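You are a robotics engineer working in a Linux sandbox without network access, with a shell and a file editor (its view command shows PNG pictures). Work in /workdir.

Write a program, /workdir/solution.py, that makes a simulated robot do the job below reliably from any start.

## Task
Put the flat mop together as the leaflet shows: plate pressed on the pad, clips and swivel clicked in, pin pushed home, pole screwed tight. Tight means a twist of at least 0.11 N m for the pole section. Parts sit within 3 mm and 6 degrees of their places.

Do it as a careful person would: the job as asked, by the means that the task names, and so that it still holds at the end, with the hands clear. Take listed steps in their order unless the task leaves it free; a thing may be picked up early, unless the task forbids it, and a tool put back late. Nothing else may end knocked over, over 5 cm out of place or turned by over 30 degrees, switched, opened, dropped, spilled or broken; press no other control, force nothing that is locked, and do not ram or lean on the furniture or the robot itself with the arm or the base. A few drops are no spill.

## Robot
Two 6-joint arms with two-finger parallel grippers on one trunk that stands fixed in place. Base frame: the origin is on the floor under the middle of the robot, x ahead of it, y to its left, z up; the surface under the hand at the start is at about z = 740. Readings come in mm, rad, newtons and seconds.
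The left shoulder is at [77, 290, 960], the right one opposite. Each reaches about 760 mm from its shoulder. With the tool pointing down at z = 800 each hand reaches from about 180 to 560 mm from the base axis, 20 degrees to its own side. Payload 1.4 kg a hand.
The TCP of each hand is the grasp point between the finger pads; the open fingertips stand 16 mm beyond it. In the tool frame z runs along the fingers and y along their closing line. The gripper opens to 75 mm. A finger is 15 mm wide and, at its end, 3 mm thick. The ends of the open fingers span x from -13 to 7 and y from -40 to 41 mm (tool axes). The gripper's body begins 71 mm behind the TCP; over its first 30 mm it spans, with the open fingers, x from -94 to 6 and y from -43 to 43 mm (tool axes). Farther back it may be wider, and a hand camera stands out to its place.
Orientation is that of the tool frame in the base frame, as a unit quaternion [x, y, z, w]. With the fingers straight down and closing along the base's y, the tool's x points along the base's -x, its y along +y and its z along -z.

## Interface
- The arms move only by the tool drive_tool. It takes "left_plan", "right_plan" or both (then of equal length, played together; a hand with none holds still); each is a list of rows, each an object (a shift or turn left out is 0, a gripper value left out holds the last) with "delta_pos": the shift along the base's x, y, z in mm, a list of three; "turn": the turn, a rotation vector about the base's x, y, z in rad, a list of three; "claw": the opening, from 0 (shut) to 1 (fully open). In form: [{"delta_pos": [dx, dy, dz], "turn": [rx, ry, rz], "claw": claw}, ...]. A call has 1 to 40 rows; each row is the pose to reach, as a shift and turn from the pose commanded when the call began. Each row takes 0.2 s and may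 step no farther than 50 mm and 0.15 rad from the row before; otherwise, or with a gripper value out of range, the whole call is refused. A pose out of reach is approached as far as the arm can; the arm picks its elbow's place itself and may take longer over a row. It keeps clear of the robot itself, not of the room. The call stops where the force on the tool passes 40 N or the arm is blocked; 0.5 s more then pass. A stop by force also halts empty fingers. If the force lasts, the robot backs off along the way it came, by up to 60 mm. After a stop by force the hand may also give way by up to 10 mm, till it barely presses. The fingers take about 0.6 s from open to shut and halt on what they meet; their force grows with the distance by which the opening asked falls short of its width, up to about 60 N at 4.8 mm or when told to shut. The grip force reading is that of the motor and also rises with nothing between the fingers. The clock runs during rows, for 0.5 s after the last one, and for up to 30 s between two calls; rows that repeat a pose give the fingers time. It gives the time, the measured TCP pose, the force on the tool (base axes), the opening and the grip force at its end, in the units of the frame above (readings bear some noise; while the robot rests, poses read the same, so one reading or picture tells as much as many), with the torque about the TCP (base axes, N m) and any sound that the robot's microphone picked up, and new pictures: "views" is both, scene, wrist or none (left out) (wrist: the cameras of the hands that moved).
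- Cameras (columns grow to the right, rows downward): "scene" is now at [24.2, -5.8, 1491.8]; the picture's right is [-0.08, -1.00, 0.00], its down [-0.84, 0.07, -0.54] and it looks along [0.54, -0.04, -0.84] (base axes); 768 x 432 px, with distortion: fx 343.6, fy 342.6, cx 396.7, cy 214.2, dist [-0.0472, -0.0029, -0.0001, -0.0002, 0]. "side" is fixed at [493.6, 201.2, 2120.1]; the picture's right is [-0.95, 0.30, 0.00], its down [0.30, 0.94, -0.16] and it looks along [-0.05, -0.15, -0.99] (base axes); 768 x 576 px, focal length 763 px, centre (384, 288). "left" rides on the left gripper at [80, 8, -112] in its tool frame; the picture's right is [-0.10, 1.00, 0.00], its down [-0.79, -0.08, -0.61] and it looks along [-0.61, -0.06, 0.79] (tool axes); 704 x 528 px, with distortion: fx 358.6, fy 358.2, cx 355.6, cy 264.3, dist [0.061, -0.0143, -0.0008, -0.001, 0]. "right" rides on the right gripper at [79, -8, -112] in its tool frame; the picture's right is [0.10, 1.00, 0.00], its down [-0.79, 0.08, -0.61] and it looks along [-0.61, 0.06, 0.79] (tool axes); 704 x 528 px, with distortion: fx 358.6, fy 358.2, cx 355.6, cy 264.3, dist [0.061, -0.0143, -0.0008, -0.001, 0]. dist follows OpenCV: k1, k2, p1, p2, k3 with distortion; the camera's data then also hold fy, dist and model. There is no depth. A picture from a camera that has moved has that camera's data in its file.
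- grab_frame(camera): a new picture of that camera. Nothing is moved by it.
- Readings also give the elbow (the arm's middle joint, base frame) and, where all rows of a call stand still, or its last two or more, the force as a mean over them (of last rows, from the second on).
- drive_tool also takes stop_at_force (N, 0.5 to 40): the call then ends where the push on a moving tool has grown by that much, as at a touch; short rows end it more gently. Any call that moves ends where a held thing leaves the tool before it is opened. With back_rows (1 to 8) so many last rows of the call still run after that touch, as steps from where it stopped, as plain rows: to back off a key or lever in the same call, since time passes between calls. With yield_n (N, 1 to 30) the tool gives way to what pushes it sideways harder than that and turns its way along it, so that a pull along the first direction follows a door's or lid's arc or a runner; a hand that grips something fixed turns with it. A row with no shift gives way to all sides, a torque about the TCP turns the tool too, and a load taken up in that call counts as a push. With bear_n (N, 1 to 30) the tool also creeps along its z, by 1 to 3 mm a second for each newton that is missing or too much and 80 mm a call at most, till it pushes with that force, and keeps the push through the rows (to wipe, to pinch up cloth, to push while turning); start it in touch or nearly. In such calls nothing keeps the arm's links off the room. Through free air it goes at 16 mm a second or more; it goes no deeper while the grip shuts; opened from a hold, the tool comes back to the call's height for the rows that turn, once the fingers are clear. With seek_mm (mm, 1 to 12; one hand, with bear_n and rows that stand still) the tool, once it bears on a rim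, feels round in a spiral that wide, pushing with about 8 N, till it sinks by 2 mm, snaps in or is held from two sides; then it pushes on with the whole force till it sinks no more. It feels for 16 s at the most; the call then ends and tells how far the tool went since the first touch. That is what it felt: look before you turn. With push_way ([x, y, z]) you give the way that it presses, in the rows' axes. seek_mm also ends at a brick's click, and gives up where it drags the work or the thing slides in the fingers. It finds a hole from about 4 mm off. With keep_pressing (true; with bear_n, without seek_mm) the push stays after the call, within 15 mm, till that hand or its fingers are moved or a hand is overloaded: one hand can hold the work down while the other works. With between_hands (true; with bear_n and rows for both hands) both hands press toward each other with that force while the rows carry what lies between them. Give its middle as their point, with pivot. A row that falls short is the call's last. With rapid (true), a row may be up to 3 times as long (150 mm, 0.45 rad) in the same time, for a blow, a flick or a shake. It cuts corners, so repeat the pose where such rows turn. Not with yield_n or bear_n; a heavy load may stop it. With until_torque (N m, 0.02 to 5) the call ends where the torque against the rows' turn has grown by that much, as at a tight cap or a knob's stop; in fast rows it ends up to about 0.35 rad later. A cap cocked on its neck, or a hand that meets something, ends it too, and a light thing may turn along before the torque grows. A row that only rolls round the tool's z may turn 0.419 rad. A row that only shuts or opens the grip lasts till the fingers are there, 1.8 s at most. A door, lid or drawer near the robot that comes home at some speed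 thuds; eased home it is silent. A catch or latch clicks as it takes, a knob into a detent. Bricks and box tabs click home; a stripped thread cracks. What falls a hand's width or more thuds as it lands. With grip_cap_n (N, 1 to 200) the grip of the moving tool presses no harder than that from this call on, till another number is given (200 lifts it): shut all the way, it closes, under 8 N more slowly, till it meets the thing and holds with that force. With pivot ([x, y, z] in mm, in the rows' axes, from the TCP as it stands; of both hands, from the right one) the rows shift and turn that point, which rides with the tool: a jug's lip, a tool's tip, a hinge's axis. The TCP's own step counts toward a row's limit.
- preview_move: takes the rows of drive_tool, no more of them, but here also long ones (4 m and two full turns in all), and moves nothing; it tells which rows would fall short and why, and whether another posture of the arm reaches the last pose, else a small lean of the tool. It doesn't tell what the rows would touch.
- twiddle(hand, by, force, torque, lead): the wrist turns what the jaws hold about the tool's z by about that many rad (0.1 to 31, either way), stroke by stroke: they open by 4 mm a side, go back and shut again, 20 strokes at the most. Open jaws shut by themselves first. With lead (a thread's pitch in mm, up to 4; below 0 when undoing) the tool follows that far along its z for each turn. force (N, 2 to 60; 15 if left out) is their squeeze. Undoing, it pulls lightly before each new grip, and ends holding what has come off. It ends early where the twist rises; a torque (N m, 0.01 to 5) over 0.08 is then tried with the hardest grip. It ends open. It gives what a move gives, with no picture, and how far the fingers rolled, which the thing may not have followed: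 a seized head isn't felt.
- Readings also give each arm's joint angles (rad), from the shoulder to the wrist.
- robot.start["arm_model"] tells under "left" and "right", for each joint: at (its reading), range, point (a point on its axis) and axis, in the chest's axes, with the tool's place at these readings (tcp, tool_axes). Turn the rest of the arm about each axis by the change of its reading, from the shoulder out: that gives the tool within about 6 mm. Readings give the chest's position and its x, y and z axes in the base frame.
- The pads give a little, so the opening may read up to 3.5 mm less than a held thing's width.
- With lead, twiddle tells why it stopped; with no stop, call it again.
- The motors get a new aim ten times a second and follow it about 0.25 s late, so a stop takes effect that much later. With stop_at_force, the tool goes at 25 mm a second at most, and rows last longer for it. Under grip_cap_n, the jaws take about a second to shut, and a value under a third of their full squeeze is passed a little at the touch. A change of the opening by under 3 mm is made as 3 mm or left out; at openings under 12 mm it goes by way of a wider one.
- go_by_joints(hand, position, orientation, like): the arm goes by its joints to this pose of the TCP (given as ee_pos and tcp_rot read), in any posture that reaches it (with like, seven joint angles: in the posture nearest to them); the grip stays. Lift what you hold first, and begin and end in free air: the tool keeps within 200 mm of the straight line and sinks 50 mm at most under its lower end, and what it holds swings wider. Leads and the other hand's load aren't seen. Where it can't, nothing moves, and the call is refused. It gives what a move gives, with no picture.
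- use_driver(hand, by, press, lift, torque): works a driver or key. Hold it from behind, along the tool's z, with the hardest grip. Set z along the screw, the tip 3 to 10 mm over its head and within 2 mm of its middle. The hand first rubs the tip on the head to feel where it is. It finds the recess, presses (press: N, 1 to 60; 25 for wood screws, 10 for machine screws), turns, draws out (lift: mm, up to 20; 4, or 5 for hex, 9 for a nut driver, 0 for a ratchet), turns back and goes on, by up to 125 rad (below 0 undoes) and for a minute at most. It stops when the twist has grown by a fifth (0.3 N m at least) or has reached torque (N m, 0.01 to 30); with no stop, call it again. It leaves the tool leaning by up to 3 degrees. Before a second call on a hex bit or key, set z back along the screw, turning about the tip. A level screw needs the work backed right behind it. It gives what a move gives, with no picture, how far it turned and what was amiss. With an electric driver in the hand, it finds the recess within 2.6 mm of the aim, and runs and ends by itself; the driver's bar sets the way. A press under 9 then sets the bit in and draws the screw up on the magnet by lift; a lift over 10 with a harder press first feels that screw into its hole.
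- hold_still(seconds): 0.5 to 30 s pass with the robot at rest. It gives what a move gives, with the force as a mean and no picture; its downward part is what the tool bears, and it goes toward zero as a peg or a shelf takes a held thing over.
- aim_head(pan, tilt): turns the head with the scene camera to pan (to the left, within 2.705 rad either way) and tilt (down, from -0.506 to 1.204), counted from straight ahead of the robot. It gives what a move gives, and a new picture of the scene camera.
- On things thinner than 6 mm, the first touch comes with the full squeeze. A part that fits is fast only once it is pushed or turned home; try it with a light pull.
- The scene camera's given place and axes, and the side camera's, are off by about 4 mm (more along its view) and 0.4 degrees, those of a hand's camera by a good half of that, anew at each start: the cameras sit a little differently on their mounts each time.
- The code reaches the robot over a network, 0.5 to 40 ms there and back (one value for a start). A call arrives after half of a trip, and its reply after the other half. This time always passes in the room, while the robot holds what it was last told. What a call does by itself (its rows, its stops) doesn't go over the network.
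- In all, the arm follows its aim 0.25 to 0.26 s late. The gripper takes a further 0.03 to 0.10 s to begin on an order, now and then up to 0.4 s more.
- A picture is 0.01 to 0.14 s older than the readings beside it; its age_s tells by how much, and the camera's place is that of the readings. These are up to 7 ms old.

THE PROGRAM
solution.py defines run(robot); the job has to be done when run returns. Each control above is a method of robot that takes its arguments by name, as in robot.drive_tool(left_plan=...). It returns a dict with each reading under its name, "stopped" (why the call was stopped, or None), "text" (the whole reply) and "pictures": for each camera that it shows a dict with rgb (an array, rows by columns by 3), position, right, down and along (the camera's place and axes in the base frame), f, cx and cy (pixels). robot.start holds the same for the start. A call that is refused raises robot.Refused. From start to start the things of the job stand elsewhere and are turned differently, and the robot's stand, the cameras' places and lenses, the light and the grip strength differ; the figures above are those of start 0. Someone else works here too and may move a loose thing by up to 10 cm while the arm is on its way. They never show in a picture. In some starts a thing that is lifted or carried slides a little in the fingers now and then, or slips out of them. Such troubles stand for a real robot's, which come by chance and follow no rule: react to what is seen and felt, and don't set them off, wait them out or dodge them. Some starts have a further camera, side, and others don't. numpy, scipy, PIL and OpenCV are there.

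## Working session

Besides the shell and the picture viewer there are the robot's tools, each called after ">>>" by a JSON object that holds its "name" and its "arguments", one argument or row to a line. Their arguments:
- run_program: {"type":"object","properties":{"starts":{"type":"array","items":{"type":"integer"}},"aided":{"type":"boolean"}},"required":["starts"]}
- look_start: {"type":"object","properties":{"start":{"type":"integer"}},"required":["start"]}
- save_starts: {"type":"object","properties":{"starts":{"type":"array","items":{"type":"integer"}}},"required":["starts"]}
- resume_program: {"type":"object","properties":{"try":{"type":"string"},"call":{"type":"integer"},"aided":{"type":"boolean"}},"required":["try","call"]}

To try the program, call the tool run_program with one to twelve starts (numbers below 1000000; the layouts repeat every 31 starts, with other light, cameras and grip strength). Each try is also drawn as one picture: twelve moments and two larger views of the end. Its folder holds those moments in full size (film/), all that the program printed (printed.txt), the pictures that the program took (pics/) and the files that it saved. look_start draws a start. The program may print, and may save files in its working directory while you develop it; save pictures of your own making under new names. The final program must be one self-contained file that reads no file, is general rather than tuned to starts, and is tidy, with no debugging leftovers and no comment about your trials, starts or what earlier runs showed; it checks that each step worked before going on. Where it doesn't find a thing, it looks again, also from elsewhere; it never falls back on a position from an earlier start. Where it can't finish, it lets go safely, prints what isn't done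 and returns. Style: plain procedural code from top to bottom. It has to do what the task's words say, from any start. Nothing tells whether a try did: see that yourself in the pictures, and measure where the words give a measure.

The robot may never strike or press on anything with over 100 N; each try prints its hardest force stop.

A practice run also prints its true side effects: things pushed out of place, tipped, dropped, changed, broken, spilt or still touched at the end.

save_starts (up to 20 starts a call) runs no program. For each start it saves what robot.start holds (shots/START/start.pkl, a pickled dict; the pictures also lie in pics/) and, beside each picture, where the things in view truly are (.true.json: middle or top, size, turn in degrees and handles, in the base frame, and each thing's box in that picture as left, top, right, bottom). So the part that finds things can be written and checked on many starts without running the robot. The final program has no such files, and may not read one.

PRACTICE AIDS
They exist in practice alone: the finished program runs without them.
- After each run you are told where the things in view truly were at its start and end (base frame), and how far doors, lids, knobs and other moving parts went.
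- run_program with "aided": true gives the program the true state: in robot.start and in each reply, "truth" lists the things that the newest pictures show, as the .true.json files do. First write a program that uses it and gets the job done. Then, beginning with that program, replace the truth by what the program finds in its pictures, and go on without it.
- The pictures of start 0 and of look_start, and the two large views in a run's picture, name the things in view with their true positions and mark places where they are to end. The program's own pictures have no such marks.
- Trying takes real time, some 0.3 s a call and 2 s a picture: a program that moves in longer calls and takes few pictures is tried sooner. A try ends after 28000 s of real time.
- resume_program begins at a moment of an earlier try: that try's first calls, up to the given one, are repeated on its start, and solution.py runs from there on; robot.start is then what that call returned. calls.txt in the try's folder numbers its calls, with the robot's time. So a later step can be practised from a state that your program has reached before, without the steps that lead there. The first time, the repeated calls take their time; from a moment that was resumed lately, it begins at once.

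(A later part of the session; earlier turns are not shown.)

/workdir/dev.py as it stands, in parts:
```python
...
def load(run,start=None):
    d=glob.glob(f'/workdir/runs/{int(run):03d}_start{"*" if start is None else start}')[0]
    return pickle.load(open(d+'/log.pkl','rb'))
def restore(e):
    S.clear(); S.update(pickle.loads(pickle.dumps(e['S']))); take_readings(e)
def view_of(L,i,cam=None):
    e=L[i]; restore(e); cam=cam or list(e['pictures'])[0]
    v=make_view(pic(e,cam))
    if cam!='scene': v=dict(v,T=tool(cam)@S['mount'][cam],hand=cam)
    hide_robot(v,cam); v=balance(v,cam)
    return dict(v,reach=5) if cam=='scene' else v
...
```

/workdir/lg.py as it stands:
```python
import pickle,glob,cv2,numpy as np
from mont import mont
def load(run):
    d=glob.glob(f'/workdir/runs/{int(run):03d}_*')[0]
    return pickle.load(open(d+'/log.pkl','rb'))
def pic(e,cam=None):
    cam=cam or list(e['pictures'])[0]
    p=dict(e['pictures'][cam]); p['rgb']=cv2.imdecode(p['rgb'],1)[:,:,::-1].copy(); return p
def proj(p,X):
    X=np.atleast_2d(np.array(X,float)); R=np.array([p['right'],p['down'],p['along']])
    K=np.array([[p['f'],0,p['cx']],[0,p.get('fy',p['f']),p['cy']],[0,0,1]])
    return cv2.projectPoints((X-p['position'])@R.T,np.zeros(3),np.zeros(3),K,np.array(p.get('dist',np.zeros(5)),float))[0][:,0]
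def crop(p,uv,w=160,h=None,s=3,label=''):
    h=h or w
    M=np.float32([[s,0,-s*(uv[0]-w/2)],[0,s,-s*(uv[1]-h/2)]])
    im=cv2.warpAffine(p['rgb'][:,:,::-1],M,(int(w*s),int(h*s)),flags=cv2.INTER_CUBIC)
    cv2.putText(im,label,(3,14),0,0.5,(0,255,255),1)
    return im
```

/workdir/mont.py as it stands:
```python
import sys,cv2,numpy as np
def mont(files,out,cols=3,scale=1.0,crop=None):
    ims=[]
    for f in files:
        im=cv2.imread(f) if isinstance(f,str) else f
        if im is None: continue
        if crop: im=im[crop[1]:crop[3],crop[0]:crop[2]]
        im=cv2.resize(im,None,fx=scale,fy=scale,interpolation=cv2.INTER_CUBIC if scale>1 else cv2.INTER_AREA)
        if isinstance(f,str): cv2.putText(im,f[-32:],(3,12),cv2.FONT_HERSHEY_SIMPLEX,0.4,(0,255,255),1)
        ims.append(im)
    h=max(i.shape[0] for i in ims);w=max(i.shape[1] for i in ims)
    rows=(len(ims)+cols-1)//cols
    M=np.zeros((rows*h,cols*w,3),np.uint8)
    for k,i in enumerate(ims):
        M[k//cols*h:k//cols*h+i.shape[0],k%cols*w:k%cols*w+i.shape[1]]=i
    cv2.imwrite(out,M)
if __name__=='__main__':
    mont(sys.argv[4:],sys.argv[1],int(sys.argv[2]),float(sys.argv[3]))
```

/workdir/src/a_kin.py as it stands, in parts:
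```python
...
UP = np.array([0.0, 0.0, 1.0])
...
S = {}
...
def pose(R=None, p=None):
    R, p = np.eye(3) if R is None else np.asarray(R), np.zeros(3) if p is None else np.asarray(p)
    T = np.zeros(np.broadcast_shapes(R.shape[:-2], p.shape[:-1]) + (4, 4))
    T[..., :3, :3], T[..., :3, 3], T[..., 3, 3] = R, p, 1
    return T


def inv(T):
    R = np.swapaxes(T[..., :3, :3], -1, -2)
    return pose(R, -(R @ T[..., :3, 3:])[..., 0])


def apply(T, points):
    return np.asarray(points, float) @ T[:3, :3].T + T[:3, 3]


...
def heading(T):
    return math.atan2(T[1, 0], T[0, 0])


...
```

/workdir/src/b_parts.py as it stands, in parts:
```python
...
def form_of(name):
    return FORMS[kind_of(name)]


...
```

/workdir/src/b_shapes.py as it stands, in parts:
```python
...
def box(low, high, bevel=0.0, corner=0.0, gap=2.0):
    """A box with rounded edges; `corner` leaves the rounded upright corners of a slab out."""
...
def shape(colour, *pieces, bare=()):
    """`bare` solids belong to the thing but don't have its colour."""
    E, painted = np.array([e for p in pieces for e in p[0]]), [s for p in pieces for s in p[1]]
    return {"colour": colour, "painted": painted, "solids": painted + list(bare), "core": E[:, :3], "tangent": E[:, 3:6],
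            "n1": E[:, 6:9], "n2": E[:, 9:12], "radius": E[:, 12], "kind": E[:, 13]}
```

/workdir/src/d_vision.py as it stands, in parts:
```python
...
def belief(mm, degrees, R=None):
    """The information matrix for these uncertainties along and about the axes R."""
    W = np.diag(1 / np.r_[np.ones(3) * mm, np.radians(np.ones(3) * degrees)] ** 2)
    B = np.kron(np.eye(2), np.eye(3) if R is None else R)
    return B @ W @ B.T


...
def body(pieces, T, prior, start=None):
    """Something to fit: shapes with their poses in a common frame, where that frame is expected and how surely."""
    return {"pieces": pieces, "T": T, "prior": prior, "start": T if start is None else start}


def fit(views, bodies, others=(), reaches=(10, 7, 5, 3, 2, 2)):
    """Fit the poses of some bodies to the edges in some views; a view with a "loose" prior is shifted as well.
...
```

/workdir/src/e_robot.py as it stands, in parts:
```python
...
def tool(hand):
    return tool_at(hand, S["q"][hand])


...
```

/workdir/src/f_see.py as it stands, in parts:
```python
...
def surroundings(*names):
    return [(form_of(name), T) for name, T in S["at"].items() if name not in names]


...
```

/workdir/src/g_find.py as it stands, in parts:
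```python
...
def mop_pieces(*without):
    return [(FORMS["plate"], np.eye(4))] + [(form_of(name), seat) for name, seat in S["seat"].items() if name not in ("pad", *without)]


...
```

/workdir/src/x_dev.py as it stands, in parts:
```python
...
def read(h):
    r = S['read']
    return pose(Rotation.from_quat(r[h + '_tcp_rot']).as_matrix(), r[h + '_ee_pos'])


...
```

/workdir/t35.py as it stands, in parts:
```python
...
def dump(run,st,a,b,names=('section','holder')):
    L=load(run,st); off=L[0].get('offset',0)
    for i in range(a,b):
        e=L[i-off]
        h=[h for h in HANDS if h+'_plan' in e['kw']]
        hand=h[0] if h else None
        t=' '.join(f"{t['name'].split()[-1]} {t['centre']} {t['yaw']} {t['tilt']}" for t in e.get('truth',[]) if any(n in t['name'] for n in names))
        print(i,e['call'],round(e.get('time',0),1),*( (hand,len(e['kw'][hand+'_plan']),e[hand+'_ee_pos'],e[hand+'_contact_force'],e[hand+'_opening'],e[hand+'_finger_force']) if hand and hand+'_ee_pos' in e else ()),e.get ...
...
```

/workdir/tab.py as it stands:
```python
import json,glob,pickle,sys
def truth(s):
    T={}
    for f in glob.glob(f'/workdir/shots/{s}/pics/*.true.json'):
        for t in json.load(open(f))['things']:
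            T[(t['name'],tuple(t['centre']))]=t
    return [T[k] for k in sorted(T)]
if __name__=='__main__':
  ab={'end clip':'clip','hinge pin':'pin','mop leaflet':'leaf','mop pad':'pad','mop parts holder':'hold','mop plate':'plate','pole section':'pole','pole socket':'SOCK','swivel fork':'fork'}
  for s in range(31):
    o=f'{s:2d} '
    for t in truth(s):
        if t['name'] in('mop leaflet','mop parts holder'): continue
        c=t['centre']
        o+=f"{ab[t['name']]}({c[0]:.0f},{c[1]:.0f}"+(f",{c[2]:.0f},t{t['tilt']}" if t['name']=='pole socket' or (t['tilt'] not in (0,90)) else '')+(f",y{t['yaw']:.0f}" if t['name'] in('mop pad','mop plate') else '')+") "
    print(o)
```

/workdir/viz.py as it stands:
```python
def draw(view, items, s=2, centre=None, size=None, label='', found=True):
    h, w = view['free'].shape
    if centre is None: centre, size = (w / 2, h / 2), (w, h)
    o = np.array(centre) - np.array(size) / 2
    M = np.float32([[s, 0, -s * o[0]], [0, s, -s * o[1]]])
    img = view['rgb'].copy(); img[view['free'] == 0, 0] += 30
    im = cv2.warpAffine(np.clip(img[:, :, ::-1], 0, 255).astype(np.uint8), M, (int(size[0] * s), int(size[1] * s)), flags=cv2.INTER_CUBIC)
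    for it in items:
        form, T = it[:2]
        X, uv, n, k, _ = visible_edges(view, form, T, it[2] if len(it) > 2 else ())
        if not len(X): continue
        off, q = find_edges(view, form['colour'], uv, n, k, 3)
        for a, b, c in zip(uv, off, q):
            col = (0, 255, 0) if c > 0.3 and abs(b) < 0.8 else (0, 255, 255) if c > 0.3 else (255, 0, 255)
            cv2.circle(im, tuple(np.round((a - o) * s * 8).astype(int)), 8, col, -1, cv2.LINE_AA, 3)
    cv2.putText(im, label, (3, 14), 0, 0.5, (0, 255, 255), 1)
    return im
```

```bash
cd /workdir && cat > t63.py <<'EOF'
exec(open('dev.py').read())
import collections
data=[]
for run in (37,38):
  for d in sorted(glob.glob(f'runs/{run:03d}_start*')):
    start=int(d.split('start')[1]); L=load(run,start)
    idx=[k for k,e in enumerate(L[:-1]) if e['pictures'] and 'pad' in e['S'].get('seat',()) and not any(e['S']['load'].values()) and list(e['pictures'])[0]!='scene']
    offs=set()
    for e in L:
        if 'pad' in e['S'].get('seat',()):
            t={x['name']:x for x in e.get('truth',[])}
            if 'mop pad' in t and 'mop plate' in t and t['mop plate']['centre'][2]==761 and e['S']['done']>={'plate pressed on the pad'}:
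                P=e['S']['at']['plate']; offs.add((*(P[:2,:2].T@(np.array(t['mop pad']['centre'])-t['mop plate']['centre'])[:2]).round(0),*t['mop plate']['centre'][:2]))
    if not offs: continue
    o=np.array(list(offs))[:,:2]
    views=[]
    for k in idx:
        v=view_of(L,k); restore(dict(L[k],S=L[k+1]['S'])); v['T']=tool(v['hand'])@S['mount'][v['hand']]
        T=S['at']['plate']; eye=apply(inv(T),v['T'][:3,3])
        if eye[2]<200 or np.linalg.norm(eye[:2])>0.8*eye[2] : continue
        r=fit([v],[body(mop_pieces(),T,belief(3,0.6))],surroundings('plate',*S['seat']),(10,7,5,3,2,2))[0]
        if r['score']<0.6 or r['count']<150: continue
        v['T']=inv(r['T'])@v['T']
        others=[(form_of(n),inv(T)@U) for n,U in S['at'].items() if n!='pad']
        views.append(({k2:v[k2] for k2 in('rgb','T','f','c','dist','free','hand')},others,k))
        if len(views)>=3: break
    for v in views: v[0]['rgb']=v[0]['rgb'].astype(np.float16)
    data.append((run,start,o.mean(0),len(o),views)); print(run,start,o.mean(0),o.std(0),len(o),[(v[2],v[0]['T'][:3,3].round()) for v in views])
pickle.dump(data,open('/tmp/pads.pkl','wb'))
EOF
timeout 550 python3 t63.py | cut -c1-220
```

```text
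37 0 [-0.29 -0.29] [0.46 0.46] 17 [(100, array([-76.,  78., 309.])), (129, array([-93.,  86., 291.])), (159, array([-132.,   87.,  288.]))]
37 2 [1.38 0.12] [0.48 0.6 ] 8 [(91, array([ -2., 155., 263.])), (118, array([-10., 129., 278.])), (148, array([  2., 134., 314.]))]
37 3 [1.52 0.2 ] [0.5  0.49] 25 [(78, array([-93., -35., 294.])), (106, array([-76.,  90., 285.])), (137, array([-110.,  -19.,  292.]))]
37 4 [0. 0.] [0. 0.] 2 [(107, array([131.,  48., 316.])), (133, array([ 17., 124., 296.])), (152, array([ 27., 125., 267.]))]
37 5 [ 0.57 -0.5 ] [0.49 0.5 ] 14 [(94, array([ 88., 106., 305.])), (120, array([ 71., 123., 289.])), (146, array([-28., 127., 269.]))]
37 6 [-0.57 -1.29] [0.49 0.45] 7 [(88, array([-66.,  90., 276.])), (116, array([-72.,  87., 284.]))]
37 8 [1.2 0. ] [0.4  0.63] 40 [(78, array([ 51., 113., 278.])), (110, array([ 60., 137., 271.])), (167, array([ 88., 106., 284.]))]
37 9 [ 0.67 -0.67] [0.47 0.47] 3 [(75, array([106.,  -7., 269.])), (103, array([ 84.,  86., 267.])), (130, array([-29.,  88., 276.]))]
38 0 [-0.53 -1.47] [0.61 0.5 ] 17 [(99, array([  1., 131., 299.])), (133, array([-103.,   78.,  293.])), (167, array([-139.,   71.,  289.]))]
38 3 [ 1.59 -1.29] [0.49 0.67] 17 [(86, array([-17., 105., 325.])), (118, array([-124.,  -10.,  307.])), (165, array([-119.,   43.,  326.]))]
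38 6 [-1.82  0.23] [0.39 0.52] 22 [(219, array([ 66.,  97., 270.])), (274, array([-123.,   80.,  311.])), (309, array([-127.,   35.,  274.]))]
38 8 [-5.5  -4.19] [0.5  0.63] 16 [(110, array([ -3., 126., 286.])), (141, array([-31., 140., 305.])), (173, array([-10., 126., 264.]))]
38 9 [ 1.38 -0.07] [0.48 0.61] 40 [(87, array([118.,  79., 305.])), (119, array([-48., 144., 265.])), (139, array([-23., 125., 299.]))]
```

```bash
cd /workdir && cat > t64.py <<'EOF'
exec(open('dev.py').read())
data=pickle.load(open('/tmp/pads.pkl','rb'))
for d in data:
    for v in d[4]: v[0]['rgb']=v[0]['rgb'].astype(np.float32)
for dl,z0,z1 in ((0,0,9),(-1,0,8),(0,2,6),(-0.5,1,7),(-1,2,6)):
  form=shape("teal",box((-175-dl,-57.5-dl,z0),(175+dl,57.5+dl,z1),0.5,8,gap=3))
  err=[];sc=[]
  for run,start,o,n,views in data:
    for v,others,k in views:
        others=[(dict(f,colour='x'),T) for f,T in others]
        r=fit([dict(v)],[body([(form,np.eye(4))],pose(None,-9*UP),belief((6,6,0.2),(0.05,0.05,2)))],others,(14,10,7,7,7))[0]
        err.append(np.r_[r['T'][:2,3]-o,np.degrees(heading(r['T']))]); sc.append((r['score'],r['count']))
  err=np.array(err); print(dl,z0,z1,err.mean(0),err.std(0),np.abs(err).max(0),np.mean(sc,0),np.min(sc,0))
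print(err.round(1).T)
EOF
timeout 550 python3 t64.py | cut -c1-220
```

```text
0 0 9 [0.15 1.63 0.04] [1.12 0.84 0.34] [2.56 3.2  1.02] [  0.5  112.18] [ 0.28 54.88]
-1 0 8 [0.15 2.41 0.09] [2.3  1.33 0.56] [7.35 4.8  1.53] [ 0.47 78.54] [ 0.21 40.11]
0 2 6 [0.13 1.75 0.06] [1.96 0.97 0.43] [4.28 3.29 0.97] [ 0.44 78.88] [ 0.2 40. ]
-0.5 1 7 [0.23 2.11 0.07] [2.14 1.24 0.49] [4.68 4.65 1.16] [ 0.45 78.68] [ 0.18 37.15]
-1 2 6 [ 0.31  2.94 -0.04] [3.18 1.22 0.58] [8.85 4.58 1.73] [ 0.49 70.69] [ 0.24 30.83]
[[-3.2  2.7 -3.9 -2.3 -2.1  3.4 -3.9 -1.4 -3.9 -1.6  3.1  2.9  2.9  2.9 -2.5 -3.2 -3.3  3.6  3.7  3.4  2.8  3.  -2.3  1.5  2.1  0.3 -3.4  0.9 -3.6  2.6  1.9  2.2  5.8
   8.9 -2.2 -2.8 -2.  -1.3]
 [ 3.2  3.5  2.4  2.9  3.2  3.3 -0.6  3.8 -0.5  4.3  3.1  2.9  3.2  2.9  3.   2.7  2.7  3.7  3.1  3.9  3.9  3.6  3.6  2.9  4.2  3.   3.7  2.7  4.6  3.3 -1.4  3.9  2.8
   2.4  2.9  3.4  2.5  3. ]
 [ 0.2  0.2  1.  -0.4 -0.3 -0.4 -1.7 -0.3 -1.7 -0.2 -0.4 -0.4 -0.1  0.   0.   0.2  0.4  0.1  0.2  0.2 -0.1 -0.   0.   0.5  0.3 -1.6  0.4  1.   0.3 -0.2  0.   0.2  0.3
   0.4  0.3  0.1 -0.   0. ]]
```

```bash
cd /workdir && sed -i 's/for dl,z0,z1 in .*/for dl,z0,z1 in ((1,0,9),(1.5,0,7),(2,0,5),(2,0,7),(2,2,6),(2.5,0,5),(1.5,0,5)):/' t64.py && timeout 550 python3 t64.py | cut -c1-220
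```

```text
1 0 9 [0.17 1.13 0.09] [0.99 0.71 0.3 ] [1.81 2.92 0.62] [  0.47 106.59] [ 0.28 59.66]
1.5 0 7 [0.18 0.72 0.08] [0.64 0.58 0.3 ] [1.56 2.24 0.61] [  0.5  111.17] [ 0.3  61.36]
2 0 5 [0.14 0.3  0.08] [0.67 0.52 0.29] [1.58 1.84 0.6 ] [  0.52 115.25] [ 0.34 70.54]
2 0 7 [0.14 0.48 0.1 ] [0.75 0.65 0.35] [1.96 2.28 0.94] [ 0.44 99.31] [ 0.26 50.76]
2 2 6 [0.16 0.62 0.08] [0.54 0.52 0.3 ] [1.73 2.05 0.61] [  0.51 113.26] [ 0.3  63.82]
2.5 0 5 [0.17 0.05 0.1 ] [0.54 0.57 0.32] [2.02 1.62 0.82] [  0.46 103.24] [ 0.25 56.07]
1.5 0 5 [0.07 0.48 0.03] [1.05 0.59 0.31] [2.23 1.96 0.78] [  0.53 116.15] [ 0.39 68.25]
[[-1.2  1.4 -0.8  1.4  0.3  0.7 -0.9 -2.2 -0.5 -1.   0.4  0.6  0.2  0.3 -0.4 -1.  -1.   1.5  1.4  1.2  0.8  0.8 -0.2 -0.7  1.2  1.3 -1.1 -1.2 -1.2  0.5  2.2  1.5 -0.5
  -0.  -0.4 -1.6 -0.3  1. ]
 [ 0.3  0.4  0.5 -0.4  0.7  0.9 -0.4  1.6 -0.2  0.8  0.6  0.2  0.9  0.6  1.3 -0.2 -0.1  1.4  0.4  2.   0.8  0.9  1.   0.2  0.6  0.5  0.9 -0.4 -0.1  1.5  0.8  0.2 -0.2
  -0.1  0.   0.5 -0.5  0.5]
 [ 0.1  0.2  0.2 -0.3 -0.2 -0.4 -0.2 -0.8 -0.2 -0.6 -0.5 -0.4 -0.2  0.  -0.2  0.2  0.3  0.2  0.1  0.3  0.   0.   0.   0.5  0.4  0.5  0.4  0.4  0.2  0.1  0.1  0.1  0.3
   0.5  0.3  0.  -0.  -0.1]]
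```

```bash
cd /workdir && python3 tab.py | grep -o "^ *[0-9]* \|pad([^)]*)\|plate([^)]*)" | tr '\n' ' ' | sed 's/  */ /g' | fold -w 200; grep -n "def bearable" -B1 -A14 src/a_kin.py; grep -n "def tip_slopes" -A8 src/a_kin.py;  grep -n "def softness" -A8 src/a_kin.py
```

```text
 0 pad(515,-30,y-90) plate(352,-10,y-82) 1 pad(452,-125,y-95) plate(252,-83,y-85) 2 pad(504,46,y103) plate(335,-13,y-89) 3 pad(422,-52,y-99) plate(242,-43,y-97) 4 pad(432,26,y93) plate(265,102,y-92) 5
 pad(503,24,y-89) plate(364,4,y-89) 6 pad(510,-115,y-98) plate(314,-120,y-84) 7 pad(523,58,y-83) plate(334,76,y-90) 8 pad(646,-30,y104) plate(443,-7,y-77) 9 pad(522,16,y106) plate(304,90,y-86) 10 pad(
534,151,y-91) plate(352,-35,y86) 11 pad(394,-91,y-90) plate(243,-152,y-92) 12 pad(452,75,y-95) plate(289,-3,y-87) 13 pad(401,-52,y-90) plate(245,-15,y78) 14 pad(419,-19,y-98) plate(266,-88,y-88) 15 pa
d(476,-134,y-94) plate(326,-98,y-91) 16 pad(516,50,y91) plate(373,33,y-85) 17 pad(538,-150,y78) plate(340,-124,y-90) 18 pad(447,-55,y-91) plate(259,154,y81) 19 pad(418,35,y-91) plate(283,-30,y-93) 20 
pad(489,-146,y-84) plate(340,-106,y-91) 21 pad(478,-74,y-91) plate(324,5,y-87) 22 pad(586,-11,y-91) plate(412,-39,y-83) 23 pad(415,20,y-90) plate(219,121,y-86) 24 pad(486,38,y73) plate(295,-40,y92) 25
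 pad(534,64,y-85) plate(359,179,y-87) 26 pad(415,-30,y-90) plate(263,-109,y-84) 27 pad(552,-5,y-86) plate(334,150,y87) 28 pad(419,-40,y-88) plate(275,24,y-85) 29 pad(511,93,y-87) plate(373,97,y-92) 30
 pad(427,101,y89) plate(261,31,y-84) 203-
204:def bearable(hand, q, force):
205-    """The share of a force that the arm can bring in these postures before its command leads too far."""
206-    A, B = chain(hand, q)[4], chain(hand, q + tip_slopes(hand, q) @ force / STIFFNESS / 1000)[4]
207-    turn = np.arccos(np.clip((np.einsum("nij,nij->n", A[:, :3, :3], B[:, :3, :3]) - 1) / 2, -1, 1))
208-    return 1 / np.maximum(1, np.maximum(np.linalg.norm(A[:, :3, 3] - B[:, :3, 3], axis=1) / MOST_LEAD[0], turn / MOST_LEAD[1]))
209-
210-
211-def jacobian(hand, q):
212-    T = tool_at(hand, q)
213-    return np.array([twist(U, T) for U in tool_at(hand, q + 1e-5 * np.eye(6))]).T / 1e-5
195:def tip_slopes(hand, q):
196-    return (chain(hand, q[:, None] + 1e-4 * np.eye(6))[4][..., :3, 3] - chain(hand, q[:, None])[4][..., :3, 3]) / 1e-4
197-
198-
199-def softness(hand, q, way):
200-    """How many mm the tool gives along a way for each newton, for an array of joint readings."""
201-    return ((tip_slopes(hand, q) @ way) ** 2 / STIFFNESS).sum(1) / 1000
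202-
203-
199:def softness(hand, q, way):
200-    """How many mm the tool gives along a way for each newton, for an array of joint readings."""
201-    return ((tip_slopes(hand, q) @ way) ** 2 / STIFFNESS).sum(1) / 1000
202-
203-
204-def bearable(hand, q, force):
205-    """The share of a force that the arm can bring in these postures before its command leads too far."""
206-    A, B = chain(hand, q)[4], chain(hand, q + tip_slopes(hand, q) @ force / STIFFNESS / 1000)[4]
207-    turn = np.arccos(np.clip((np.einsum("nij,nij->n", A[:, :3, :3], B[:, :3, :3]) - 1) / 2, -1, 1))
```

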